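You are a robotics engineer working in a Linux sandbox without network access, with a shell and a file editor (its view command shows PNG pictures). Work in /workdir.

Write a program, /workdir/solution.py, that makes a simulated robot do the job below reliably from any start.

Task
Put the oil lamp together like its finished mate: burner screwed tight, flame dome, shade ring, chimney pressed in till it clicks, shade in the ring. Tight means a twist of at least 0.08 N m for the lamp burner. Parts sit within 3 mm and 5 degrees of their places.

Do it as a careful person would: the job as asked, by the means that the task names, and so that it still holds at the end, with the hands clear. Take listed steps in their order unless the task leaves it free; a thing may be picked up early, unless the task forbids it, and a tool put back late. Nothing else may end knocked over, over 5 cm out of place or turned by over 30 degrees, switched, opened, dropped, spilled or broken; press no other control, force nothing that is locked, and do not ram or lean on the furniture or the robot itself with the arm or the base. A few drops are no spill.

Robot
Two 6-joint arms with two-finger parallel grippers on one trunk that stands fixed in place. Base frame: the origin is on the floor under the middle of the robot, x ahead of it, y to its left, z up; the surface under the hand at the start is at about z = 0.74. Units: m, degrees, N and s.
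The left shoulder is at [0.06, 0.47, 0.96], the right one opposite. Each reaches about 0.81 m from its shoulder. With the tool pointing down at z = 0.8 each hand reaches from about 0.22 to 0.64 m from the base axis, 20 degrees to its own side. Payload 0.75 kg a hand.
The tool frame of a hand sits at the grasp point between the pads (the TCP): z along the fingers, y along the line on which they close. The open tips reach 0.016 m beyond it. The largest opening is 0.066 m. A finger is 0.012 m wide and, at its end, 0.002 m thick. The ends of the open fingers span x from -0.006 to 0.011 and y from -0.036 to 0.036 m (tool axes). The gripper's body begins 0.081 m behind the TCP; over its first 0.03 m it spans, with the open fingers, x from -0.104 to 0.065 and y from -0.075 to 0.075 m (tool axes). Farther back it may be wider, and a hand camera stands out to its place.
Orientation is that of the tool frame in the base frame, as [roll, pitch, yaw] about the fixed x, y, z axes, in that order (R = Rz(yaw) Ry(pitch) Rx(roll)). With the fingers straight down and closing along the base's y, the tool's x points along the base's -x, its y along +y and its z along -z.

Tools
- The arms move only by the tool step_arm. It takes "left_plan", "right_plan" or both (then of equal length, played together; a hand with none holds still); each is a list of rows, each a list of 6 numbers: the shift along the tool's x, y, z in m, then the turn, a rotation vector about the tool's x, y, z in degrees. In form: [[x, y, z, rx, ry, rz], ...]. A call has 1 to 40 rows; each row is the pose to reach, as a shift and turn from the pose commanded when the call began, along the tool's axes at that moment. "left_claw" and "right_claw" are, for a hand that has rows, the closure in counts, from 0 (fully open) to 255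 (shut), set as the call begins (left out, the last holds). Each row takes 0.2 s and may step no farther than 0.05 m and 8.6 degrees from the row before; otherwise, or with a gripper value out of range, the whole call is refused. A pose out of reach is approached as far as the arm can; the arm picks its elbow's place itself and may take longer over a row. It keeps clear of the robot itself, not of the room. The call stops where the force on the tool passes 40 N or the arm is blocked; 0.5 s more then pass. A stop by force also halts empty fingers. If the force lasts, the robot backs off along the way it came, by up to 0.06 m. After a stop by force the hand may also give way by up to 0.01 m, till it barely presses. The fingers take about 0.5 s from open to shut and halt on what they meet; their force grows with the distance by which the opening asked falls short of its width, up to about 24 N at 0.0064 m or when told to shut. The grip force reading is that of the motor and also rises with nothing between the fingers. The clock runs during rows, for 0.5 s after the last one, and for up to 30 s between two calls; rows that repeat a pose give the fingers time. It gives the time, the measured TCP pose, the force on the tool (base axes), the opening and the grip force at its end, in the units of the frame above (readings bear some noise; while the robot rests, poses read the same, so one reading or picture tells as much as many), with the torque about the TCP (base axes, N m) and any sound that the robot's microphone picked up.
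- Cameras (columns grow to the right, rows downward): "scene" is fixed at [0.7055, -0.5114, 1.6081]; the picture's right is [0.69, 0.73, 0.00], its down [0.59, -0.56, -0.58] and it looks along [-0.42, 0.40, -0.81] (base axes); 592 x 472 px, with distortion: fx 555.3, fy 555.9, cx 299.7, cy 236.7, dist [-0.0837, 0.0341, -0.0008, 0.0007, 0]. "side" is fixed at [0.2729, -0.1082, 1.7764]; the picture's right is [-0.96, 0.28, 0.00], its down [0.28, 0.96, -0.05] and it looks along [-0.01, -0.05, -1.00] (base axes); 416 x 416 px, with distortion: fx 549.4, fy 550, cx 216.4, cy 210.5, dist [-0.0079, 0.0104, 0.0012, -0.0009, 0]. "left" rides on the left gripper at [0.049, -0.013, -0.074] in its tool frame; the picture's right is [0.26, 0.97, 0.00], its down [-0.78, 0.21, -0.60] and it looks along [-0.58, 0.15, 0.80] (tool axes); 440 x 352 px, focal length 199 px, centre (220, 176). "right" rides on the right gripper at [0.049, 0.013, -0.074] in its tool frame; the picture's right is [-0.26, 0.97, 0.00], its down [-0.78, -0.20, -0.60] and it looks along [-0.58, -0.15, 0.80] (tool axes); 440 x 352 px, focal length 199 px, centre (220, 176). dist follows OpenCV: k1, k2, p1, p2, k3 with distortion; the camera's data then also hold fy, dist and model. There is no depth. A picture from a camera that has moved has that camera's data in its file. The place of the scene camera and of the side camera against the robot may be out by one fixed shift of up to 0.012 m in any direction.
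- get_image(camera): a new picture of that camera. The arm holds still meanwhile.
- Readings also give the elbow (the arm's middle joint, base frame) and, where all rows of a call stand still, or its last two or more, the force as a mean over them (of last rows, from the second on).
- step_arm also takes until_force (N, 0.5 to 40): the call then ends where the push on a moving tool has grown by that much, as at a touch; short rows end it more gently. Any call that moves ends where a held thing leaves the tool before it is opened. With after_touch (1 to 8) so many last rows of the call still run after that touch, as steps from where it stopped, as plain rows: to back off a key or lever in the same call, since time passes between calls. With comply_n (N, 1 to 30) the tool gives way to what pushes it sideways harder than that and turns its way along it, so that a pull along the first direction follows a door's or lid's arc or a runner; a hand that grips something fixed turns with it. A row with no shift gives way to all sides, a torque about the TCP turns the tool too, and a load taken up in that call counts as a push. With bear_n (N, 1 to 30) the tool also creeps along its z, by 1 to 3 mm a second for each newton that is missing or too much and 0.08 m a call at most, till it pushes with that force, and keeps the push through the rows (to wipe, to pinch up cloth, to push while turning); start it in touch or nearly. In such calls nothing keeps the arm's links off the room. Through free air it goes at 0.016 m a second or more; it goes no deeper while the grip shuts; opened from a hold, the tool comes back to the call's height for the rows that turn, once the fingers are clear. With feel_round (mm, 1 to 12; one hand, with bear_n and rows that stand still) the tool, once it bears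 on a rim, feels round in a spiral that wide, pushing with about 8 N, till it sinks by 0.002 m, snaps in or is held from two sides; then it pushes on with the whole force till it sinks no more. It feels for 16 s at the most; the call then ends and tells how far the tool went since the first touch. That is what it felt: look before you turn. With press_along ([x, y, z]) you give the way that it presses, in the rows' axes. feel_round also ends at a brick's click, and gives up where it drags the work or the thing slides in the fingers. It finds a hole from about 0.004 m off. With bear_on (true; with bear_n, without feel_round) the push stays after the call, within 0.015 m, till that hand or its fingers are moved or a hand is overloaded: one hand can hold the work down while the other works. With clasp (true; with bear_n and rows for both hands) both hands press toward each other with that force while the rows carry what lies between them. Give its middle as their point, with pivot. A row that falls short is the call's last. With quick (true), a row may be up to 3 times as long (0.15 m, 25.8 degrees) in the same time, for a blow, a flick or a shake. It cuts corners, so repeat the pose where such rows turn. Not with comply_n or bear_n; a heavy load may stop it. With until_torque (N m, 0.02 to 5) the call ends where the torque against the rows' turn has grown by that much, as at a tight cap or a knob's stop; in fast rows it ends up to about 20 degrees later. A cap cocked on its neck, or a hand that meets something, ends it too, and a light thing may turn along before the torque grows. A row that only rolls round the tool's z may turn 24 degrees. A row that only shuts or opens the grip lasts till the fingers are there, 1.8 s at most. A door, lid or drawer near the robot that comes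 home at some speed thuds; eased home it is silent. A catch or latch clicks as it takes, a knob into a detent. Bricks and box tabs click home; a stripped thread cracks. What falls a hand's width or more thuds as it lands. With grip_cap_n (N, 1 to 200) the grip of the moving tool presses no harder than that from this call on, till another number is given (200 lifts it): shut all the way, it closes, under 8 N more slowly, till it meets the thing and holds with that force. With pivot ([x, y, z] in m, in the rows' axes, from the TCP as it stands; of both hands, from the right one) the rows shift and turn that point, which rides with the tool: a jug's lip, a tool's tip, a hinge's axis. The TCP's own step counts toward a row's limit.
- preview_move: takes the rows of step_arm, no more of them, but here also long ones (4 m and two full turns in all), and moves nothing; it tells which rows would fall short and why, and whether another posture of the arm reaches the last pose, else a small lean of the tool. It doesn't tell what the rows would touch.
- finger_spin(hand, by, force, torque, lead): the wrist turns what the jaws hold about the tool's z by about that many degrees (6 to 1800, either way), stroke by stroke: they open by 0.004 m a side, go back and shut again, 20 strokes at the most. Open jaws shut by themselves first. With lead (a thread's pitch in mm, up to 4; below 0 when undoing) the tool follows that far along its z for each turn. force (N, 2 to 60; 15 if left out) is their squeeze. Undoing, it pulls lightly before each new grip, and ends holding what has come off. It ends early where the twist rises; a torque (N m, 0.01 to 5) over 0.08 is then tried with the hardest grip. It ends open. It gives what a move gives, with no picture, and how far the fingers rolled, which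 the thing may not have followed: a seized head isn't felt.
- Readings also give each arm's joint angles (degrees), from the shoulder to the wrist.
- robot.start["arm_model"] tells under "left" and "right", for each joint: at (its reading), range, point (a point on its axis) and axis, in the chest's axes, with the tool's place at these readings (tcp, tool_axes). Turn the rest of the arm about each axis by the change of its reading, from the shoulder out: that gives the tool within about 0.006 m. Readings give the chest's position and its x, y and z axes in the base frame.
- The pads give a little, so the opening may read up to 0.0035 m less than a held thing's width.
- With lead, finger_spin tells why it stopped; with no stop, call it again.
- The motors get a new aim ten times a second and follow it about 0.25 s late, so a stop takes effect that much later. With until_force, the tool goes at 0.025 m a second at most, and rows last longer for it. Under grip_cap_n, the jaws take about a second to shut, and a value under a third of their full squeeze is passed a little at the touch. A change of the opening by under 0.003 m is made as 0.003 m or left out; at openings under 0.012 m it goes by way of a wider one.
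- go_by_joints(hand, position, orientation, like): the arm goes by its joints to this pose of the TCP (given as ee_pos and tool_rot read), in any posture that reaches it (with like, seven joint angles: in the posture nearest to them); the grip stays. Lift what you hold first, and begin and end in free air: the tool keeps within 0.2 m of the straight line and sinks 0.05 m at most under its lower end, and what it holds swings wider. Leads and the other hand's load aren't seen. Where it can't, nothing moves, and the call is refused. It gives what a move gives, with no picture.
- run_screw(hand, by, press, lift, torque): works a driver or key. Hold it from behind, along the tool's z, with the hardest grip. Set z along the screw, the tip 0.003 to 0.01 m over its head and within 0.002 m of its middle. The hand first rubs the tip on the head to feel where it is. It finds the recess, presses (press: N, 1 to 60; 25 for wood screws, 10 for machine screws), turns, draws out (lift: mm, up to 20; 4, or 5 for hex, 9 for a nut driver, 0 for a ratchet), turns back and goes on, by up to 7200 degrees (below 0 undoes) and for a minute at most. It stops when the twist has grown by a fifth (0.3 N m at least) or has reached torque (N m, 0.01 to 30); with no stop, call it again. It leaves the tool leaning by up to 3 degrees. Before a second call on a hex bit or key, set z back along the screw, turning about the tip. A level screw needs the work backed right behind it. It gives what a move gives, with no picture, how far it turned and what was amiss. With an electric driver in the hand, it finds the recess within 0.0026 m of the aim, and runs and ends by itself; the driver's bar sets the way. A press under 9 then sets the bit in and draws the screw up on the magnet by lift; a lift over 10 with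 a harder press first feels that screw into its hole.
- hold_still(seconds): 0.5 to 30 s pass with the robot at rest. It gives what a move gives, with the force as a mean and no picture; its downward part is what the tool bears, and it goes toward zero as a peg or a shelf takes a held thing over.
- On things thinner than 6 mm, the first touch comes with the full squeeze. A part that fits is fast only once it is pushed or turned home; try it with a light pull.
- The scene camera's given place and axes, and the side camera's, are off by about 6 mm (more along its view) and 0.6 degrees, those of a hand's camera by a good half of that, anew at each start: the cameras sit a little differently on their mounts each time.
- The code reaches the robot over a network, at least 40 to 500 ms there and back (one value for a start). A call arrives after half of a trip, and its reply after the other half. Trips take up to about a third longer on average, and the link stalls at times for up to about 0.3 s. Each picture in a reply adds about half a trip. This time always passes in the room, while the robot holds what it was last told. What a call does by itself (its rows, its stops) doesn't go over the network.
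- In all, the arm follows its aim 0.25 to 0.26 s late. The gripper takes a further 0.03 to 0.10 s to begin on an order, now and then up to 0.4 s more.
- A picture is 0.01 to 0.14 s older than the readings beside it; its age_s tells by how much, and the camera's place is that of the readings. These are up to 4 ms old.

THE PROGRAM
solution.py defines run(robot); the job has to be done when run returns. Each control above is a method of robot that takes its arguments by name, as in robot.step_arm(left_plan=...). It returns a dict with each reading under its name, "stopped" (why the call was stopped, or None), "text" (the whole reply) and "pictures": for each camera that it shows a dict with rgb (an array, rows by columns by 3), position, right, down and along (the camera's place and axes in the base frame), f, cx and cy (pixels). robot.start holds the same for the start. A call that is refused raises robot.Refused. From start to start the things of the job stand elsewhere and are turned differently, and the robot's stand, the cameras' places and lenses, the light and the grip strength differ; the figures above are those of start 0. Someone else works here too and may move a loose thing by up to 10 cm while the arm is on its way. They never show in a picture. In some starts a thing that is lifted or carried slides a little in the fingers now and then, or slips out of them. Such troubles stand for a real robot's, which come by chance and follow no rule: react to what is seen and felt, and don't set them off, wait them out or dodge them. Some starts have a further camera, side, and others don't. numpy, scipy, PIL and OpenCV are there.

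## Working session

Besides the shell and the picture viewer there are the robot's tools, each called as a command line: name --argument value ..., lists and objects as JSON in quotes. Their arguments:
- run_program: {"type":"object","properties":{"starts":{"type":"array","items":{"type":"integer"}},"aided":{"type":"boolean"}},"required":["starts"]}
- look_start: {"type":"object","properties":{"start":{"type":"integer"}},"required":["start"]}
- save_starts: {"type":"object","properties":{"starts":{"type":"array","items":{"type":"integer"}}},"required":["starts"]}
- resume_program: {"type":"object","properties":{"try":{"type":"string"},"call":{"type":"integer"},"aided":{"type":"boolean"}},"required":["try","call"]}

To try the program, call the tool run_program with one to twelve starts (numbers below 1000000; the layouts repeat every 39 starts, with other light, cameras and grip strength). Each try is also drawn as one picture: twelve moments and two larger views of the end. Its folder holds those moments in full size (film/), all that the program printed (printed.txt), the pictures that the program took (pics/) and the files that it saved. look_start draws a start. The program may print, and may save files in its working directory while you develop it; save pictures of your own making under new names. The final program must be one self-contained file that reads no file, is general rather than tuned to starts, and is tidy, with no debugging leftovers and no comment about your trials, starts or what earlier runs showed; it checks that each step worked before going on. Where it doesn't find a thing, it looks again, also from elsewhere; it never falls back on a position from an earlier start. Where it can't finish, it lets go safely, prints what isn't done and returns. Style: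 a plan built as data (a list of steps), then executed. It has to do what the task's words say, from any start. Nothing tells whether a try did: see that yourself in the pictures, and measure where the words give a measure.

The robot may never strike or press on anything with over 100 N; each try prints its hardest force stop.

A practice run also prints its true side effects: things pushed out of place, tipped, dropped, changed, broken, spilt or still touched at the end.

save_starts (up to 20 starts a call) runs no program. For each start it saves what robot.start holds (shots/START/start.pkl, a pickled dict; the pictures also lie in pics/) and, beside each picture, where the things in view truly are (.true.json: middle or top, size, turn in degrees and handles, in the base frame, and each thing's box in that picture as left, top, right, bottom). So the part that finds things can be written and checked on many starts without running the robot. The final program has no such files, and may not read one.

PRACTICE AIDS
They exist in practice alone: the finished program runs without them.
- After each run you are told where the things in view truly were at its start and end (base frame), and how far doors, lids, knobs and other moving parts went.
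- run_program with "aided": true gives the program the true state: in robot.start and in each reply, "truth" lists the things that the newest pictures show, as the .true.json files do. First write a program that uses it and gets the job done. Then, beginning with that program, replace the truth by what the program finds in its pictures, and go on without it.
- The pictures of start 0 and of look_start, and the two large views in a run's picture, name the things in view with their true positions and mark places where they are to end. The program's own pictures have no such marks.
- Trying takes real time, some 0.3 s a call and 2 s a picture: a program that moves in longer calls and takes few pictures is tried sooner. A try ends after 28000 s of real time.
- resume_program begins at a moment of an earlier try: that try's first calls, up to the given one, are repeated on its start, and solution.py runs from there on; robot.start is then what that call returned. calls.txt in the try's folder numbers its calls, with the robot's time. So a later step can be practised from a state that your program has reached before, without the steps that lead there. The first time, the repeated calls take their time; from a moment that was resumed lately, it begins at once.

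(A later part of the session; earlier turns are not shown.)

```bash
cd /workdir; cat src/s5_plan.py src/s4_arm.py
```

```text
# ---------------------------------------------------------------- choosing hands, grasps and places

@dataclass(frozen=True)
class Hold:
    """How a part is handled."""
    height: float           # of the fingertips on its axis
    gaps: tuple             # the least and the most that the opening reads with the part in it
    opening: float          # of the fingers as they go round it
    leans: tuple = ()       # of the tool against its axis as it goes onto the lamp, the best first
    rises: tuple = ()       # above its seat, at which it is lined up with the lamp
    waists: tuple = ()      # where on its axis it is taken when it lies, the best first
    bend: float = 0.0       # that the elbow needs under its weight, or the force reading stops the arm


HOLDS = {
    'font': Hold(0.088, (0.023, 0.034), 0.046, bend=48),
    'burner': Hold(0.007, (0.035, 0.051), OPEN, (0,), (0.011,), (0.02,)),
    'dome': Hold(0.014, (0.019, 0.029), 0.042, (20, 10, 30, 0, 40), (0.021,), (0.011,)),
    'ring': Hold(0.002, (0.044, 0.055), 0.062, (20, 10, 30, 0, 40), (0.025,)),
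    'chimney': Hold(0.086, (0.02, 0.045), 0.041, (10, 20, 0, 30), (0.033, 0.018), (0.087, 0.099, 0.008)),
    'shade': Hold(0.0605, (0.044, 0.056), OPEN, (20, 30, 10, 40, 0), (0.124, 0.016)),
}
PARTS = tuple(SEAT)
LEANS = (10, 20, 0, 30, 40, 50, 60)
SLANTS = (30, 22, 38, 10, 0, -15, -30, -45, 48)
ROLLS = (0, 14, -14, 22, -22, 29, -29, 38, -38, 48, -48)
TURNS = range(0, 360, 15)
CLEAR_TURNS = {'ring': range(30, 360, 60), 'burner': [turn for turn in TURNS if (turn + 45) % 180 <= 90]}
TOO_DEAR, DEAD_END = 2.0, 20
FONT_OUTREACH = 0.53


@dataclass
class Way:
    """A way to take or to put a part: the tool's frame in the part's, the part's frame, the posture above it."""
    cost: float = np.inf
    hand: str = None
    grasp: np.ndarray = None
    frame: np.ndarray = None
    posture: np.ndarray = None

    def plus(self, cost):
        return replace(self, cost=self.cost + cost)


def cheapest(ways):
    return min(ways, key=lambda way: way.cost, default=Way())


def upright_grasp(name, lean, turn):
    axes = spin(Z, turn) @ spin(Y, 180 - lean)
    return pose(Z * (HOLDS[name].height + 0.003 * np.sin(np.radians(lean))) - axes @ FINGERTIP, axes)


def lying_grasps(waist, lean, roll=0):
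    """The tool's two frames across a lying part, rolled about its axis from straight above."""
    both = (spin(Z, roll + 90 - 90 * way) @ spin(Y, 180 - way * lean) for way in (1, -1))
    return [pose(Z * waist - axes @ (FINGERTIP - Z * (0.004 if roll else 0.008)), axes) for axes in both]


def lean_of(grasp):
    """How far the tool leans against a part's axis: above zero with the camera on the lower side."""
    return np.degrees(np.arctan2(-grasp[2, 0], -grasp[2, 2]))


def turned(frame):
    return [frame @ pose(axes=spin(Z, turn)) for turn in TURNS]


class Planner:
    """Weighs the ways in which the arms can take the parts and put them somewhere."""

    def __init__(self, world):
        self.world, self.outlooks = world, {}

    def best(self, hand, name, pairs, rise, obstacles, roll=0):
        """The best of these (frame, grasp) pairs to come down to from so far above, with the wrist near a roll."""
        now, bend, options, best = self.world.posture(hand), HOLDS[name].bend, [], Way()
        for frame, grasp in pairs:
            for first in postures(hand, shifted(frame @ grasp, Z * rise)):
                last = posture_near(hand, frame @ grasp, first) if leeway(first, bend) > 0 else None
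                if last is not None and leeway(last) > 0 and first[4] * last[4] > 0 and abs(last - first).max() < 45:
                    cost = 0.002 * (abs(first - now).max() + abs(first[5] - roll)) + 0.004 * abs(first[3])
                    cost += 0.3 * (first[4] < 0) + ramp(min(leeway(first, bend), leeway(last)), 18, 0) ** 2
                    options.append((Way(cost, hand, grasp, frame, first), last))
        for way, last in sorted(options, key=lambda option: option[0].cost):
            if way.cost < best.cost:
                room = min(room_at(hand, q, obstacles, HOLDS[name].opening, grazing=True)
                           for q in np.linspace(way.posture, last, 3))
                best = cheapest([best, way.plus(2 * ramp(room, 0.025, 0.004) ** 2 if room > 0.004 else np.inf)])
        return best

    def take(self, hand, name, frame, grasps):
        obstacles = self.world.obstacles(name, self.world.bodies[name].parent or name)
        return self.best(hand, name, [(frame, grasp) for grasp in grasps], 0.065, obstacles)

    def take_upright(self, hand, name, frame, lean):
        turns = CLEAR_TURNS.get(name, TURNS) if name in self.world.studied else TURNS
        return self.take(hand, name, frame, [upright_grasp(name, lean, turn) for turn in turns])

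    def takes(self, hand, name):
        """The ways in which a hand can take a part from where it is, the best first."""
        frame, tilt = self.world.frame(name), self.world.tilt(name)
        if tilt < 20:
            ways = [self.take_upright(hand, name, frame, lean).plus(0.15 * rank) for rank, lean in enumerate(LEANS)]
        else:
            ways, rolls = [], {roll: abs(roll) / 20 for roll in ROLLS} if tilt < 160 else dict.fromkeys(TURNS, 0)
            for choice, waist in enumerate(HOLDS[name].waists):
                if cheapest(ways).cost == np.inf:
                    ways = [self.take(hand, name, frame, [grasp]).plus(0.15 * rank + rolls[roll] + choice)
                            for rank, slant in enumerate(SLANTS) for roll in rolls
                            for grasp in lying_grasps(waist, tilt - slant, roll)]
        return sorted((way for way in ways if way.cost < np.inf), key=lambda way: way.cost)

    def onto_lamp(self, hand, name, grasp, font):
        if not -12 < lean_of(grasp) < max(HOLDS[name].leans) + 12:
            return Way()
        return self.best(hand, name, [(seat, grasp) for seat in turned(font @ pose(Z * SEAT[name]))],
                         HOLDS[name].rises[0] + 0.025, self.world.obstacles(name, 'font'),
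                         -150 * MIRROR[hand] if name == 'burner' else 0)

    def servers(self, name, font):
        """The cost of putting a part on the lamp, for each hand and lean with which it can be done."""
        costs = {(hand, lean): self.onto_lamp(hand, name, upright_grasp(name, lean, 0), font).cost + 0.2 * rank
                 for hand in HANDS for rank, lean in enumerate(HOLDS[name].leans)}
        return {key: cost for key, cost in costs.items() if cost < TOO_DEAR}

    def viewpoint(self, hand, target, turns=TURNS):
        """A posture in which a hand's camera sees a point from the side, from one of these directions."""
        axes = spin(Y, 155)
        tool = pose(-axes @ carry(MOUNT[hand], Z * 0.21), axes)
        pairs = [(pose(target, spin(Z, turn)), tool) for turn in turns]
        return self.best(hand, 'shade', pairs, 0, self.world.obstacles())

    def workable(self, font):
        """Whether the lamp can be put together with the font at this frame, the wrist turning all round."""
        obstacles = self.world.obstacles('font', 'burner')
        tools = [seat @ upright_grasp('burner', 0, 0) for seat in turned(font @ pose(Z * SEAT['burner']))]
        return any(cost < 0.9 and all(room_at(hand, q, obstacles, OPEN) > 0.012
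                                      for tool in tools for q in postures(hand, tool)[:1])
                   for (hand, _), cost in self.servers('burner', font).items()) and bool(self.servers('shade', font))

    def direct(self, name, frame, servers):
        """The best way to take a standing part such that the same hand can put it on the lamp."""
        best = Way()
        for (hand, lean), cost in sorted(servers.items(), key=lambda item: item[1]):
            if cost < best.cost and angle(frame[:3, 2], Z) < 20:
                best = cheapest([best, self.take_upright(hand, name, frame, lean).plus(cost)])
        return best

    def spots(self, hand, name, servers, shun):
        """Free spots for a part, well apart, each with its cost, the best first."""
        world, options, spots = self.world, [], []
        others = [(world.middle(other), world.bodies[other].shape.size) for other in world.known()
                  if name not in (other, world.bodies[other].parent)]
        for spot in table_grid(0.02, (0.25, 0.58)):
            room = min((norm((at - spot)[:2]) - size for at, size in others), default=1) - SHAPES[name].radius
            far = {side: max(abs(norm((spot - SHOULDER[side])[:2]) - 0.42) - 0.05, 0) / 0.18 for side in HANDS}
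            cost = 2 * ramp(room, 0.08, 0.02) ** 2 + ramp(spot[0], 0.32, 0.22) + norm((world.middle(name) - spot)[:2])
            cost += far[hand] ** 2 + min((far[side] ** 2 for side, _ in servers), default=0)
            if room > 0.02 and world.inland(spot) > -0.015 and (shun is None or norm((shun - spot)[:2]) > 0.16):
                options.append((cost + 0.4 * ramp(world.inland(spot), 0.05, -0.015) ** 2, spot))
        for cost, spot in sorted(options, key=lambda option: option[0]):
            if all(norm(spot - other) > (0.05 if name == 'font' else 0.035) for _, other in spots):
                spots.append((cost, spot))
        return spots[:14]

    def places(self, hand, name, shun=None):
        """Free places from which a part can go on to the lamp, each as its cost and its frames, the best first.

        A toppled part that can't be turned all the way is let go a little short of its rest, and rocks into it."""
        world, shape, places = self.world, SHAPES[name], []
        servers = {} if name == 'font' else self.servers(name, world.frame('font'))
        for (cost, spot), lean in itertools.product(self.spots(hand, name, servers, shun), world.rests(name)):
            turns, frame = TURNS, resting(shape, lean, spot)
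            if lean:
                grasps = lying_grasps(HOLDS[name].waists[0], lean - SLANTS[0])
                turns = [t for t in TURNS if self.take(hand, name, resting(shape, lean, spot, t), grasps).cost < 0.7]
                cost += 2.6 + abs(lean - RESTS[name][0]) / 30
            elif name != 'font':
                cost += min(self.direct(name, frame, servers).cost, DEAD_END)
            else:
                cost += self.outlook(frame) if len(places) < 5 and norm((spot - SHOULDER[hand])[:2]) < 0.57 else np.inf
            if cost < np.inf:
                places += [(cost + short / 25, [resting(shape, lean + short, spot, turn) for turn in turns])
                           for short in ((0, 25) if name in world.upset else (0,))]
        return sorted(places, key=lambda place: place[0])

    def onto_table(self, hand, name, grasp, places):
        best, obstacles = Way(), self.world.obstacles(name)
        from_above = pose(axes=spin(Z, -heading_of(grasp[:3, 2])))
        for cost, frames in places:
            if cost < best.cost:
                way = self.best(hand, name, [(frame @ from_above, grasp) for frame in frames], 0.04, obstacles)
                best = cheapest([best, way.plus(cost)])
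        return best

    def inwards(self, hand):
        """The tool's frame after sliding the held font over free table, near enough for the shoulder to lift it."""
        world, tool, now = self.world, self.world.frame(hand), self.world.posture(hand)
        back, options = unit((SHOULDER[hand] - tool[:3, 3]) * [1, 1, 0]), []
        load = [carry(world.within('font', hand), SHAPES['font'].points())]
        for far, swing in itertools.product(np.linspace(0.02, 0.16, 8), range(-15, 16, 3)):
            goal = pose(SHOULDER[hand], spin(Z, swing)) @ shifted(tool, back * far - SHOULDER[hand])
            q = posture_near(hand, goal, now)
            if q is not None and leeway(q) > -3:
                options.append((max(outreach(hand, q), FONT_OUTREACH) + 0.1 * norm(change(tool, goal)[:3]), goal, q))
        for cost, goal, q in sorted(options, key=lambda option: option[0]):
            if cost < outreach(hand, now) and all(room_at(hand, at, world.obstacles(), world.gap[hand], load, 0) > 0.008
                                                  for at in np.linspace(now, q, 6)[1:]):
                return goal

    def relay(self, name, shun=None):
        """The best way to take a part in order to set it down where it is handier."""
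        best = Way()
        for hand in HANDS:
            takes = self.takes(hand, name)[:10]
            places = self.places(hand, name, shun) if takes else []
            for way in takes:
                if places and way.cost + places[0][0] < best.cost:
                    best = cheapest([best, way.plus(self.onto_table(hand, name, way.grasp, places).cost)])
        return best if best.cost < DEAD_END or name == 'font' else Way()

    def route(self, name):
        """The way to take a part, and whether it can go straight onto the lamp then."""
        way = self.direct(name, self.world.frame(name), self.servers(name, self.world.frame('font')))
        relay = self.relay(name) if way.cost > TOO_DEAR else Way()
        return (relay, False) if relay.cost < way.cost + 1 else (way, True)

    def blocker(self, name):
        """A loose part without which there would be a way for this one."""
        return next((other for other in PARTS[PARTS.index(name) + 1:] if other in self.world.known()
                     and Planner(self.world.supposing(gone=[other])).route(name)[0].cost < np.inf), None)

    def outlook(self, font):
        """What it will cost to fetch the parts, with the lamp growing at this frame."""
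        def cost(name):
            world = self.world.supposing(font, PARTS[:PARTS.index(name)])
            return min(Planner(world).route(name)[0].cost, DEAD_END) / 2

        key = tuple(font[:2, 3].round(3))
        if key not in self.outlooks:
            loose = [name for name in PARTS if name in self.world.known()]
            self.outlooks[key] = sum(map(cost, loose)) if self.workable(font) else np.inf
        return self.outlooks[key]

    def font_should_move(self):
        cost = self.outlook(self.world.frame('font'))
        return cost == np.inf or cost > 5 and self.relay('font').cost < cost

# ---------------------------------------------------------------- moving

PARKED = np.array([0.0, -42, 132, 0, 85, 0])
CLUTTER_TOP = TABLE + 0.04
STIFFNESS = np.array([43, 265, 227, 10.4, 37, 10.4])
SLOW_END = (0.01, 0.006, 0.003, 0.0015, 0.0005, 0)


def clearance(points, obstacles, floor):
    """How far points keep from the floor, the robot's stand and the obstacles, up to 0.06 m."""
    least = min(points[:, 2].min() - floor, np.maximum(*(points[:, ::2] - [ROBOT_FRONT, ROBOT_TOP]).T).min(), 0.06)
    for shape, back in obstacles:
        local = carry(back, points)
        local = local[norm(local - shape.middle, axis=1) < shape.size + max(least, 0)]
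        if len(local):
            least = min(least, shape.distance(local).min())
    return least


def room_at(hand, q, obstacles, gap, load=(), floor=TABLE, grazing=False):
    """The clearance of an arm and its load in a true posture; grazing fingers need only stay above the floor."""
    elbow, wrist, tool = chain(hand, q)
    body = np.vstack([carry(tool, GRIPPER), np.linspace(elbow, wrist, 8)])
    fingers = np.vstack([finger_cuts(gap, np.linspace(0.016, -0.075, 11)).reshape(-1, 3), *load])
    fingers = carry(tool, fingers)
    below = 0 if grazing and fingers[:, 2].min() > floor else floor
    return min(clearance(body, obstacles, floor), clearance(fingers, obstacles, below))


class Trouble(Exception):
    """A step did not go as it should; it may be tried again."""


class Arms:
    """Moves the arms to true poses, making up for the joints' friction, and takes the pictures."""

    def __init__(self, robot):
        self.robot, self.world = robot, World()
        self.cameras = [camera for camera in ('scene', 'side') if camera in robot.start['pictures']]
        self.read(robot.start)
        self.command = dict(self.world.joints)
        self.in_step, self.sounds = dict.fromkeys(HANDS, False), ''
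        self.learnt = {hand: np.zeros((2, 6)) for hand in HANDS}
        self.lag = {hand: np.zeros(6) for hand in HANDS}

    def read(self, reply):
        self.reply = reply
        for hand in HANDS:
            q = np.delete(reply[f'{hand}_joint angles'], 2)
            axes = Rotation.from_euler('xyz', reply[f'{hand}_tool_rot'], degrees=True).as_matrix()
            fine = posture_near(hand, pose(reply[f'{hand}_ee_pos'], axes), q)
            self.world.joints[hand] = q if fine is None or abs(fine - q).max() > 0.3 else (q + fine) / 2
            self.world.gap[hand] = reply[f'{hand}_finger_gap']

    def call(self, control, **arguments):
        self.read(getattr(self.robot, control)(**arguments))
        self.sounds += str(self.reply.get('heard') or '')
        return self.reply

    def heard_click(self):
        return 'click' in self.sounds or 'snap' in self.sounds

    def feel(self, hand):
        """Makes sure that the fingers still have their part."""
        name, world = self.held(hand), self.world
        if name and not HOLDS[name].gaps[0] < world.gap[hand] < HOLDS[name].gaps[1]:
            world.lay(name, world.frame(name), ON_TABLE)
            world.lose(name)
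            raise Trouble(f'the {name} is not between the fingers')

    def picture(self, camera):
        return self.world.view(camera, self.robot.get_image(camera=camera)['pictures'][camera])

    def held(self, hand):
        return next((name for name, body in self.world.bodies.items() if body.parent == hand), None)

    # The joints stop short of their command, by more where they lift the arm.

    def lags(self, hand, q):
        """Reading less command for each joint, after it has gone down (row 0) or up (row 1) in angle."""
        usual = [[0.15, 4.0 * outreach(hand, q), 0.9, 0.2, 0.22, 0.2], [-0.15, 0.28, 0.12, -0.2, -0.22, -0.2]]
        return usual + self.learnt[hand]

    def resume(self, hand):
        """After a stop, the robot commands the pose that the arm has got to."""
        self.lag[hand] = np.zeros(6)
        self.command[hand] = self.world.joints[hand]
        self.in_step[hand] = False

    def send(self, hand, commands, **options):
        """Plays commanded postures as rows; returns why the robot stopped, if it did."""
        frames = [forward(hand, self.command[hand])]
        for q in commands:
            twist = change(frames[-1], forward(hand, q))
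            roll = norm(twist[:3]) < 1e-6 and norm(np.cross(twist[3:], frames[-1][:3, 2])) < 1e-6
            count = int(max(norm(twist[:3]) / 0.045, np.degrees(norm(twist[3:])) / (22 if roll else 8))) + 1
            frames += [nudged(frames[-1], twist * k / count) for k in range(1, count + 1)]
        self.command[hand] = commands[-1]
        for first in range(0, len(frames) - 1, 40):
            rows = [change(np.eye(4), inverse(frames[first]) @ frame) for frame in frames[first + 1:first + 41]]
            plan = [[*map(float, row[:3]), *map(float, np.degrees(row[3:]))] for row in rows]
            reply = self.call('step_arm', **{f'{hand}_plan': plan}, **options)
            self.in_step[hand] &= 'out of reach' not in reply['text']
            if reply['stopped']:
                self.resume(hand)
                break
        self.feel(hand)
        return reply['stopped']

    def follow(self, hand, path, learn=False):
        """Goes through true postures, each joint commanded ahead by its lag; may learn from what it misses.

        A joint that turns back takes up its play before the arm goes on."""
        commands, last = [], self.world.joints[hand]
        moved = np.zeros(6, int)
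        for q in path:
            q = q - self.world.offsets(hand, q - self.world.offsets(hand, q))
            going = abs(q - last) > 0.04
            moved = np.where(going, np.sign(q - last), moved).astype(int)
            lag = np.where(moved, self.lags(hand, q)[(moved + 1) // 2, range(6)], self.lag[hand])
            stages = [last] if abs(lag - self.lag[hand]).max() > 0.35 else []
            last, self.lag[hand] = np.where(going, q, last), lag
            commands += [np.where(moved, stage - lag, self.command[hand]) for stage in stages + [last]]
        stop = self.send(hand, commands)
        if learn and not stop:
            miss = np.clip(self.world.joints[hand] - last, -0.6, 0.6)
            self.learnt[hand][(moved + 1) // 2, range(6)] += 0.2 * miss * abs(moved)
        return stop

    def line(self, hand, *goals, step=0.015):
        """The true postures along straight lines from where the tool is, with a slow end."""
        start, path = self.world.frame(hand), [self.world.posture(hand)]
        for goal in goals:
            twist = change(start, goal)
            length = max(norm(twist[:3]), np.degrees(norm(twist[3:])) * step / 6, 1e-6)
            ending = [left for left in SLOW_END if left < 0.7 * length] if goal is goals[-1] else [0]
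            for left in [*np.linspace(length, ending[0], int((length - ending[0]) / step) + 2)[1:-1], *ending]:
                q = posture_near(hand, nudged(start, twist * (1 - left / length)), path[-1])
                if q is None or leeway(q) < -6:
                    raise Trouble('a straight move leaves the reach of the arm')
                path.append(q)
            start = goal
        return path[1:]

    def free_move(self, hand, path, learn=True):
        """Follows a path through free air."""
        if not self.in_step[hand]:
            self.jump(hand, self.world.joints[hand] - self.lags(hand, self.world.joints[hand]).mean(0))
        stop = self.follow(hand, path, learn)
        if stop:
            raise Trouble(f'the {hand} arm was stopped: {stop}')

    def slide(self, hand, *goals):
        self.free_move(hand, self.line(hand, *goals))

    def settle(self, hand, goal, point, within=0.0008, height=0.002):
        """Brings a point of the tool to its place in the goal, within so much sideways and in height.

        The shoulder and the elbow have the most play, so the tool always comes from above, and the
        last bit sideways is made up by the base and the wrist."""
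        for slack in np.linspace(1, 3, 10):
            now = self.world.frame(hand)
            off, turn = carry(goal, point) - carry(now, point), change(now, goal)[3:]
            aside, askew = norm(off[:2]), np.degrees(norm(turn))
            if aside < within * slack and abs(off[2]) < height * slack ** 0.5 and askew < 1.5:
                return
            if off[2] < -0.005:
                self.slide(hand, shifted(goal, Z * min(height, 0.001)))
            elif off[2] > height or aside > 0.004 or askew > 1.5:
                self.slide(hand, shifted(goal, Z * 0.007), shifted(goal, Z * min(height, 0.001)))
            elif off[2] < -height:
                self.slide(hand, shifted(now, off * [1, 1, 0.8] if aside > within else Z * off[2] * 0.8))
            else:
                self.trim(hand, point, off, turn)
        if norm(carry(goal, point) - carry(self.world.frame(hand), point)) > 0.005:
            raise Trouble(f'the {hand} arm does not get to its place')

    def trim(self, hand, point, off, turn):
        q, now = self.world.posture(hand), self.world.frame(hand) @ pose(point)
        weights = np.array([1, 1, 0.2, 0.04, 0.04, 0.02])
        slopes = np.array([change(now, forward(hand, q + e * 0.01) @ pose(point)) * 100 * weights
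                           for e in np.eye(6)]).T
        wanted, options = np.concatenate([off, turn]) * weights, []
        for joints in ([0], [3], [4], [2], [0, 4], [3, 4], [0, 3], [0, 2]):
            steps = np.zeros(6)
            steps[joints] = np.linalg.lstsq(slopes[:, joints], wanted, rcond=None)[0]
            play = sum(norm(slopes[:, j]) ** 2 * (0.3 if j == 2 else 0.08) ** 2 for j in joints)
            options.append((norm(slopes @ steps - wanted) ** 2 + play + 1e-7 * norm(steps) ** 2, steps))
        steps = min(options, key=lambda option: option[0])[1]
        self.free_move(hand, [q + steps * share for share in (0.4, 0.7, 0.9, 1)])

    def jump(self, hand, q):
        """Goes by the joints to a read posture, where the robot allows it; that puts the command in step."""
        goal = forward(hand, q)
        turned = Rotation.from_matrix(goal[:3, :3]).as_euler('xyz', degrees=True)
        try:
            reply = self.call('go_by_joints', hand=hand, position=goal[:3, 3].tolist(),
                              orientation=turned.tolist(), like=np.insert(q, 2, 0).tolist())
        except self.robot.Refused:
            return
        if reply['stopped']:
            self.resume(hand)
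            raise Trouble(f"the {hand} arm was stopped: {reply['stopped']}")
        self.command[hand], self.lag[hand], self.in_step[hand] = q, self.world.joints[hand] - q, True
        self.feel(hand)

    def press(self, hand, force, point):
        """Commands each joint so far beyond its reading that a point of the tool pushes straight down."""
        q = self.world.joints[hand]
        heights = np.array([carry(forward(hand, q + e * 0.01), point)[2] for e in np.eye(6)])
        levers = (carry(forward(hand, q), point)[2] - heights) / np.radians(0.01)
        down, up = self.lags(hand, q)
        self.lag[hand] = down + (up - down) * ramp(levers, -0.03, 0.03)
        goal = q - self.lag[hand] + np.degrees(force * levers / STIFFNESS)
        return self.send(hand, np.linspace(self.command[hand], goal, 6)[1:])

    def grip(self, hand, gap):
        counts = int(np.clip(round(255 * (1 - gap / OPEN)), 0, 255))
        self.call('step_arm', **{f'{hand}_plan': [[0] * 6] * 3, f'{hand}_claw': counts})
        if self.reply['stopped']:
            self.resume(hand)
        self.feel(hand)

    # Keeping clear of things.

    def load(self, hand):
        name = self.held(hand)
        return [carry(self.world.within(name, hand), self.world.bodies[name].shape.points())] if name else []

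    def travel(self, hand, goal):
        """Goes to a true posture, lifting the arm from the shoulder as far as is needed to pass over things."""
        start, obstacles, load = self.world.posture(hand), self.world.obstacles(), self.load(hand)

        def room(q, floor=TABLE):
            return room_at(hand, q, obstacles, self.world.gap[hand], load, floor)

        def between(a, b):
            return list(np.linspace(a, b, int(max(abs(b - a) / [3, 3, 3, 7, 6, 7])) + 2)[1:])

        ends, options = [room(start), room(goal)], []
        for lifts in sorted(itertools.product((0, 6, 12, 20, 30, 45, 60), repeat=2), key=sum):
            a, b = (q - np.eye(6)[1] * min(lift, q[1] - JOINT_LOW[1]) for q, lift in zip((start, goal), lifts))
            legs = between(start, a), between(a, b), between(b, goal)
            near = max(norm(forward(hand, q)[:2, 3] - forward(hand, a)[:2, 3]) for q in legs[1]) < 0.05
            wanted = min(0.03, 0.7 * min(ends)) if near else 0.035
            spare = min(min(room(q, TABLE if near else CLUTTER_TOP) for q in legs[1] + [a]) - wanted,
                        *(min(map(room, leg)) - min(0.015, 0.6 * end, end) for leg, end in zip(legs[::2], ends)))
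            options.append((spare, legs))
            if spare >= 0:
                break
        spare, legs = max(options, key=lambda option: option[0])
        if spare < -0.012:
            raise Trouble('there is no clear way for the arm')
        path = [q for leg, a in zip(legs, (start, legs[0][-1], legs[1][-1])) if norm(leg[-1] - a) > 0.01 for q in leg]
        if path:
            self.free_move(hand, path, learn=False)

    def park(self, hand):
        if norm(self.world.posture(hand) - PARKED) > 12:
            self.travel(hand, PARKED)
```

```bash
cd /workdir; cat src/s6_job.py
```

```text
# ---------------------------------------------------------------- the job

LOOKOUTS = [PARKED + [turn, out, -out, 0, 0, 0] for turn, out in ((45, 35), (65, 15), (10, 30))]
PUSH = 0.005
SCREW_PUSH, TIGHT = 16, 0.1
OVER_WHEEL = 0.0145
TRIES = 7


class Job:
    """The skills of which the plan is made."""

    def __init__(self, robot):
        self.arms = Arms(robot)
        self.world = self.arms.world
        self.planner = Planner(self.world)
        self.views = []

    # Looking.

    def look(self, *cameras):
        """Takes new pictures; returns the things seen in them, and those that weren't where they should be."""
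        world, seen, missed, self.views = self.world, set(), set(), []
        for name, body in world.bodies.items():
            world.loosen(name, spread(0.3, 0.5) if body.parent in HANDS else 0 if body.parent else NUDGE / 900)
        for camera in cameras:
            self.views.append(self.arms.picture(camera))
            for name, found in world.observe(self.views[-1]).items():
                if found is not None:
                    (seen if found else missed).add(name)
        seen |= {world.bodies[name].parent for name in seen}
        return seen, missed - seen

    def watch(self, hand):
        """Looks from a hand, and seeks anew whatever has been moved; returns the things seen."""
        world, (seen, missed) = self.world, self.look(hand)
        strays = {name for name in missed if world.bodies[name].parent is None} - {'mate'}
        if strays:
            views = self.views
            strays -= self.look(*self.arms.cameras)[0]
            self.views = ([self.arms.picture(hand)] if strays else views) + self.views
        for name in strays:
            world.lost.add(name)
            if world.search(name, self.views) and world.track(self.views[0], name):
                seen.add(name)
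            world.lost.discard(name)
        return seen

    def see(self, hand, name):
        if name not in self.watch(hand):
            if self.world.bodies[name].parent not in HANDS:
                self.world.lose(name)
            raise Trouble(f'the {name} is not where it was')

    def study(self, hand, name):
        """Makes out from close by how a part that may have toppled lies, and how a standing one is turned."""
        world = self.world
        if name in world.upset:
            world.lose(name)
            self.look(hand)
            if not self.seek(name):
                raise Trouble(f'the {name} is not where it was')
        else:
            self.see(hand, name)
        if name in RODS and world.tilt(name) < 20:
            world.find_turn(self.views[0], name)
        world.studied.add(name)

    def seek(self, name):
        """Looks for a thing in the latest pictures: on the table, and on the lamp if it was last there."""
        world = self.world
        near = (name in PARTS and name in world.bodies and 'font' in world.known()
                and norm((world.middle(name) - world.middle('font'))[:2]) < 0.06)
        return world.search(name, self.views) or near and world.search_lamp(name, self.views)

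    def find(self, *names):
        """Seeks what is missing of these: with the fixed cameras, with the arms out of their way, from the hands."""
        arms, world = self.arms, self.world

        def missing():
            return [name for name in ('mate', 'shade', 'font', *PARTS[:-1]) if name not in world.known()]

        free = [hand for hand in HANDS if not arms.held(hand)]
        stands = [(None, None)] + [(hand, q) for hand in free[::-1] for q in LOOKOUTS]
        for hand, q in stands:
            if not set(names) & set(missing()):
                break
            for other in free:
                arms.park(other) if other != hand else arms.travel(hand, q)
            self.look(*arms.cameras, *([hand] if hand else []))
            for name in missing():
                self.seek(name)
        return not set(names) & set(missing())

    def need(self, *names):
        if not self.find(*names):
            raise Trouble(f"could not find the {' or the '.join(set(names) - set(self.world.known()))}")

    # Taking and leaving.

    def approach(self, hand, posture):
        for other in HANDS:
            if other != hand:
                self.arms.park(other)
        self.arms.travel(hand, posture)

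    def close_in(self, hand, name, grasp, rise, within, height):
        """Brings the open fingers to so far above a grasp, looking after each move."""
        world = self.world
        for _ in range(3):
            before = world.middle(name)
            self.arms.settle(hand, shifted(world.frame(name) @ grasp, Z * rise), FINGERTIP, within, height)
            self.see(hand, name)
            if norm(world.middle(name) - before) > 0.012:
                raise Trouble(f'the {name} has been moved')
            off = carry(world.frame(name) @ grasp, FINGERTIP) + Z * rise - carry(world.frame(hand), FINGERTIP)
            if norm(off[:2]) < within + 0.0005 and abs(off[2]) < height + 0.0005:
                break

    def close(self, hand, name):
        """Shuts the fingers on a part, which centres it between them."""
        world = self.world
        self.arms.grip(hand, 0)
        held = world.within(name, hand)
        nearest = carry(held, Z * carry(inverse(held), FINGERTIP)[2])
        world.put(name, hand, shifted(held, -Y * nearest[1]), spread([1.5, 0.5, 1.5], [1.5, 3, 1.5]))
        self.arms.feel(hand)

    def grasp(self, name, way):
        """Takes hold of a part; False if a first look calls for another way."""
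        arms, world, hand = self.arms, self.world, way.hand
        arms.grip(hand, HOLDS[name].opening)
        self.approach(hand, way.posture)
        if name in {*RODS, *world.upset} - world.studied:
            self.study(hand, name)
            return False
        self.see(hand, name)
        twist = change(way.frame, world.frame(name))
        if norm(twist[:3]) > 0.015 or norm(twist[3:]) > 0.15:
            return False
        top = carry(world.frame(name), SHAPES[name].points())[:, 2].max()
        above = top - carry(world.frame(name) @ way.grasp, FINGERTIP)[2] + 0.008
        self.close_in(hand, name, way.grasp, min(above, 0.045), 0.0015, 0.003)
        self.close_in(hand, name, way.grasp, 0, 0.001, 0.0012)
        self.close(hand, name)
        self.watch(hand)
        return True

    def pick(self, name, way):
        on_table = self.world.bodies[name].parent is None
        if not self.grasp(name, way):
            return False
        self.lift(way.hand, 0.04 if on_table else None)
        self.watch(way.hand)
        return True

    def bring(self, hand, name, frame):
        """Moves a held part straight to a frame, or against what is in its way."""
        tool = frame @ inverse(self.world.within(name, hand))
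        return self.arms.follow(hand, self.arms.line(hand, tool, step=0.006))

    def leave(self, hand, name, parent, rise=None):
        """Opens the fingers, leaving their part on the table or on the lamp, and lifts them."""
        world = self.world
        self.press(hand, name, 0)
        if parent:
            world.mount(name)
        else:
            world.lay(name, world.frame(name), NUDGE / 2)
        self.arms.grip(hand, HOLDS[name].opening)
        self.lift(hand, rise)

    def lift(self, hand, rise=None, least=0.025):
        """Lifts a hand straight up: by so much, or till it and its load are above the things next to them."""
        arms, world = self.arms, self.world
        nearer = self.planner.inwards(hand) if arms.held(hand) == 'font' else None
        if nearer is not None:
            arms.free_move(hand, arms.line(hand, shifted(nearer, Z * 0.008), step=0.008), learn=False)
            self.watch(hand)
        tool = world.frame(hand)
        if rise is None:
            low = carry(tool, np.vstack([FINGERTIP, *arms.load(hand)]))[:, 2].min()
            tops = [carry(world.frame(name), world.bodies[name].shape.points())[:, 2].max() for name in world.known()
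                    if name != arms.held(hand) and norm((world.middle(name) - tool[:3, 3])[:2]) < 0.06]
            rise = max(max(tops, default=TABLE) + 0.012 - low, least)
        for share in (1, 0.75, 0.5, 0.25):
            goal = shifted(tool, Z * rise * share)
            q = posture_near(hand, goal, world.posture(hand))
            if q is not None and leeway(q, HOLDS[arms.held(hand)].bend if arms.held(hand) else 0) > -5:
                stop = arms.follow(hand, arms.line(hand, goal))
                if stop:
                    raise Trouble(f'the {hand} arm was stopped: {stop}')
                break

    def set_down(self, hand, name, shun=None):
        """Sets a held part down on a free place."""
        world, planner = self.world, self.planner
        way = planner.onto_table(hand, name, world.within(hand, name), planner.places(hand, name, shun))
        if way.cost == np.inf:
            raise Trouble(f'there is no place for the {name}')
        self.approach(hand, way.posture)
        self.watch(hand)
        if clearance(carry(way.frame, SHAPES[name].points()), world.obstacles(name), 0) < 0.01:
            raise Trouble(f'the place for the {name} has been taken')
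        self.arms.slide(hand, shifted(way.frame, Z * 0.012) @ inverse(world.within(name, hand)))
        self.watch(hand)
        self.bring(hand, name, shifted(way.frame, -Z * 0.003))
        self.leave(hand, name, None)
        world.studied -= world.upset
        self.see(hand, name)

    def empty_hands(self):
        for hand in HANDS:
            if self.arms.held(hand):
                self.set_down(hand, self.arms.held(hand))

    def move(self, name, shun=None):
        """Carries a part to a handier place."""
        for _ in range(4):
            way = self.planner.relay(name, shun)
            if way.cost == np.inf:
                break
            if self.pick(name, way):
                return self.set_down(way.hand, name, shun)
        raise Trouble(f'there is no way to move the {name}')

    def fetch(self, name):
        """Gets a part into a hand that can put it on the lamp, by way of other places if need be."""
        world, planner = self.world, self.planner
        for _ in range(9):
            self.need('font', name)
            hand = world.bodies[name].parent
            if hand in HANDS:
                way = planner.onto_lamp(hand, name, world.within(hand, name), world.frame('font'))
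                if way.cost < np.inf:
                    return way
                self.set_down(hand, name)
                continue
            way, straight = planner.route(name)
            if way.cost == np.inf:
                blocker = planner.blocker(name)
                if not blocker:
                    break
                self.move(blocker, world.middle(blocker))
            elif self.pick(name, way) and not straight:
                self.set_down(way.hand, name)
        raise Trouble(f'there is no way to take the {name}')

    # At the lamp.

    def aim(self, name, rise, aside=(0, 0)):
        """A held part's frame when it is upright so far above its seat."""
        part, seat = self.world.frame(name), self.world.frame('font') @ pose([*aside, SEAT[name] + rise])
        return pose(seat[:3, 3], cv2.Rodrigues(np.cross(part[:3, 2], seat[:3, 2]))[0] @ part[:3, :3])

    def misfit(self, name):
        """How far a part is off the lamp's axis, above its seat, and askew."""
        frame = self.world.within(name, 'font')
        return norm(frame[:2, 3]), frame[2, 3] - SEAT[name], angle(frame[:3, 2], Z)

    def sits(self, name, slack):
        """Whether a part is on the lamp, straight and at most so far above its seat."""
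        self.need('font', name)
        aside, rise, askew = self.misfit(name)
        return self.world.bodies[name].parent == 'font' and aside < 0.0025 and -0.003 < rise < slack and askew < 4

    def take_seated(self, name):
        """Takes hold of a part where it sits on the lamp; returns the hand."""
        planner, font = self.planner, self.world.frame('font')
        if name == 'burner':
            way = cheapest(planner.onto_lamp(hand, name, upright_grasp(name, 0, 0), font) for hand in HANDS)
        else:
            way = planner.direct(name, self.world.frame(name), planner.servers(name, font))
        if way.cost == np.inf:
            raise Trouble(f'there is no way to take the {name}')
        if name == 'burner':
            self.arms.grip(way.hand, OPEN)
            self.approach(way.hand, way.posture)
            self.regrip(way.hand)
        elif not self.grasp(name, way):
            raise Trouble(f'the {name} has been moved')
        return way.hand

    def align(self, hand, name, rise):
        world = self.world
        for _ in range(4):
            before, held = world.middle('font'), world.within(name, hand)
            self.arms.settle(hand, self.aim(name, rise) @ inverse(held), held[:3, 3])
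            if 'font' not in self.watch(hand) and 'font' not in self.look(*self.arms.cameras)[0]:
                world.lost.add('font')
            if 'font' in world.lost or norm(world.middle('font') - before) > 0.012:
                raise Trouble('the font has been moved')
            if self.misfit(name)[0] < 0.001 and self.misfit(name)[2] < 2:
                break

    def offer(self, name):
        """Fetches a part and lines it up just above its seat; returns the hand."""
        way = self.fetch(name)
        self.approach(way.hand, way.posture)
        before = self.world.middle('font')
        self.watch(way.hand)
        if norm(self.world.middle('font') - before) > 0.025:
            raise Trouble('the font has been moved')
        for rise in HOLDS[name].rises:
            self.align(way.hand, name, rise)
        return way.hand

    def sink(self, hand, name, depth):
        """Lowers a held part with a light push, feeling round if it stays more than so far above its seat."""
        self.bring(hand, name, self.aim(name, depth - PUSH))
        if self.misfit(name)[1] > depth + 0.002:
            self.watch(hand)
            if self.misfit(name)[2] > 10:
                raise Trouble(f'the {name} has turned in the fingers')
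        for radius in (0.001, 0.002, 0.003):
            if self.misfit(name)[1] < depth + 0.002:
                return
            back = inverse(self.world.within(name, hand))
            rise = self.misfit(name)[1] - PUSH
            ring = [self.aim(name, rise, spin(Z, turn)[:2, 0] * radius) @ back for turn in range(0, 361, 45)]
            self.arms.follow(hand, self.arms.line(hand, *ring))
            self.bring(hand, name, self.aim(name, max(depth, self.misfit(name)[1] - 0.004) - PUSH))
        if self.misfit(name)[1] > depth + 0.003:
            raise Trouble(f'the {name} does not go down onto its seat')

    def inspect(self, name):
        """Takes a fresh look from the side at how a part sits on the lamp."""
        top = carry(self.world.frame('font'), Z * 0.13)
        way = cheapest(self.planner.viewpoint(hand, top) for hand in HANDS)
        if way.cost < np.inf:
            self.arms.grip(way.hand, OPEN)
            self.approach(way.hand, way.posture)
            self.world.loosen(name, spread(1.5, 2))
            self.watch(way.hand)

    def check_seat(self, hand, name):
        if name not in self.watch(hand) or not self.sits(name, 0.0025):
            self.inspect(name)
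            if not self.sits(name, 0.0025):
                raise Trouble(f'the {name} does not sit right')
        self.world.seat(name)

    def press(self, hand, name, force):
        return self.arms.press(hand, force, self.world.within(name, hand)[:3, 3])

    def twist(self, hand, name, degrees, **options):
        """Turns a held part clockwise about its own axis, keeping up the push."""
        arms, held = self.arms, self.world.within(name, hand)
        path = [arms.command[hand]]
        start = forward(hand, path[0]) @ held
        for turn in np.linspace(0, degrees, int(degrees / 7.8) + 2)[1:]:
            q = posture_near(hand, start @ pose(axes=spin(Z, -turn)) @ inverse(held), path[-1])
            if q is None:
                raise Trouble('the turn leaves the reach of the arm')
            path.append(q)
        return arms.send(hand, path[1:], **options)

    def regrip(self, hand):
        """Lets go of the burner, winds the wrist back and takes it again."""
        arms, world = self.arms, self.world
        if arms.held(hand):
            self.leave(hand, 'burner', 'font', 0.03 - carry(world.within(hand, 'burner'), FINGERTIP)[2])
        world.put('burner', 'font', pose(Z * (SEAT['burner'] + 0.002)), spread([0.5, 0.5, 1.5], 1))
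        arms.send(hand, np.linspace(arms.command[hand], [*arms.command[hand][:5], -155 * MIRROR[hand]], 16)[1:])
        self.see(hand, 'burner')
        grasp = upright_grasp('burner', 0, heading_of(world.within(hand, 'burner')[:3, 1]) - 90)
        arms.settle(hand, shifted(world.frame('burner') @ grasp, Z * OVER_WHEEL), FINGERTIP, 0.001, 0.0015)
        self.close(hand, 'burner')

    # The steps.

    def survey(self, _):
        for hand in HANDS:
            if not self.arms.in_step[hand]:
                self.arms.jump(hand, PARKED)
        self.find('mate', 'font', *PARTS)
        self.need('font')
        for view in self.views:
            self.world.map_table(view)

    def calibrate(self, _):
        for hand in HANDS:
            for posture in LOOKOUTS:
                self.approach(hand, posture)
                if self.world.anchor(self.arms.picture(hand)):
                    break

    def place_font(self, name):
        self.empty_hands()
        self.need(name)
        if self.planner.font_should_move():
            self.move(name)

    def screw_in(self, name):
        arms, stops = self.arms, 0
        if self.sits(name, 0.006):
            hand = self.take_seated(name)
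        else:
            if not self.planner.workable(self.world.frame('font')):
                self.empty_hands()
                self.move('font')
            hand = self.offer(name)
            self.sink(hand, name, 0.005)
        for _ in range(14):
            if MIRROR[hand] * arms.command[hand][5] > 60:
                self.regrip(hand)
            self.press(hand, name, SCREW_PUSH)
            stop = self.twist(hand, name, 135 - MIRROR[hand] * arms.command[hand][5], until_torque=TIGHT)
            stops = stops + 1 if stop and 'torque' in stop else 0
            if stops == 2:
                break
        self.leave(hand, name, 'font')
        self.check_seat(hand, name)
        if stops < 2:
            raise Trouble(f'the {name} does not get tight')

    def set_on(self, name):
        if not self.sits(name, 0.002):
            hand = self.offer(name)
            self.sink(hand, name, 0)
            self.leave(hand, name, 'font')
            self.check_seat(hand, name)

    def press_in(self, name):
        arms, seated = self.arms, self.sits(name, 0.005)
        if seated and arms.heard_click():
            return
        hand = self.take_seated(name) if seated else self.offer(name)
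        arms.sounds = ''
        self.bring(hand, name, self.aim(name, -0.001))
        for force in range(5, 41, 4):
            if arms.heard_click() or self.press(hand, name, force):
                break
        if not arms.heard_click():
            raise Trouble(f'the {name} has not clicked')
        self.leave(hand, name, 'font')
        self.world.put(name, 'font', pose(Z * SEAT[name]), spread(0.7, 1))
        self.check_seat(hand, name)

    def finish(self, name):
        self.inspect(name)
        self.set_on(name)
        for hand in HANDS:
            self.arms.park(hand)
        self.look(*self.arms.cameras)
        for part in PARTS:
            if not self.sits(part, 0.003):
                raise Trouble(f'the {part} does not sit right')

    # When something goes wrong.

    def recover(self):
        """Keeps what is safely held, leaves what is on the lamp there, lifts the hands and seeks what was lost."""
        arms, world = self.arms, self.world
        for hand in HANDS:
            if arms.held(hand):
                with suppress(Trouble):
                    arms.grip(hand, 0)
            name = arms.held(hand)
            if name in PARTS and 'font' in world.known() and self.misfit(name)[0] < 0.006 and self.misfit(name)[1] < 0.006:
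                self.leave(hand, name, 'font')
            elif world.frame(hand)[2, 3] < TABLE + 0.26:
                if not name:
                    arms.grip(hand, max(world.gap[hand], 0.058))
                self.lift(hand, least=0.05)
            else:
                continue
            self.look(hand)
            for name in sorted(world.lost):
                self.seek(name)

    def attempt(self, step, troubled=False):
        """Does a step, and tries again after trouble; tells whether it is done."""
        self.arms.sounds = ''
        for tries in range(TRIES):
            try:
                if tries or troubled:
                    self.recover()
                step.skill(self, step.part)
                return True
            except (Trouble, self.arms.robot.Refused) as trouble:
                print(f'Trouble when I came to {step.words}: {trouble}.')
        return False

    def give_up(self, _):
        self.empty_hands()
        for hand in HANDS:
            self.arms.park(hand)


@dataclass(frozen=True)
class Step:
    words: str
    skill: callable
    part: str = None


PLAN = [
    Step('find the parts', Job.survey),
    Step('look at the parts from each hand', Job.calibrate),
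    Step('stand the font within reach', Job.place_font, 'font'),
    Step('screw the burner tight', Job.screw_in, 'burner'),
    Step('set the flame dome on the burner', Job.set_on, 'dome'),
    Step('set the shade ring on the burner', Job.set_on, 'ring'),
    Step('press the chimney in till it clicks', Job.press_in, 'chimney'),
    Step('set the shade in the ring', Job.set_on, 'shade'),
    Step('clear the hands and check the lamp', Job.finish, 'shade'),
]


def run(robot):
    job = Job(robot)
    for number, step in enumerate(PLAN):
        if not job.attempt(step):
            job.attempt(Step('put everything down', Job.give_up), troubled=True)
            print('Not done: ' + '; '.join(left.words for left in PLAN[number:]) + '.')
            return
    print('The lamp is put together.')
```

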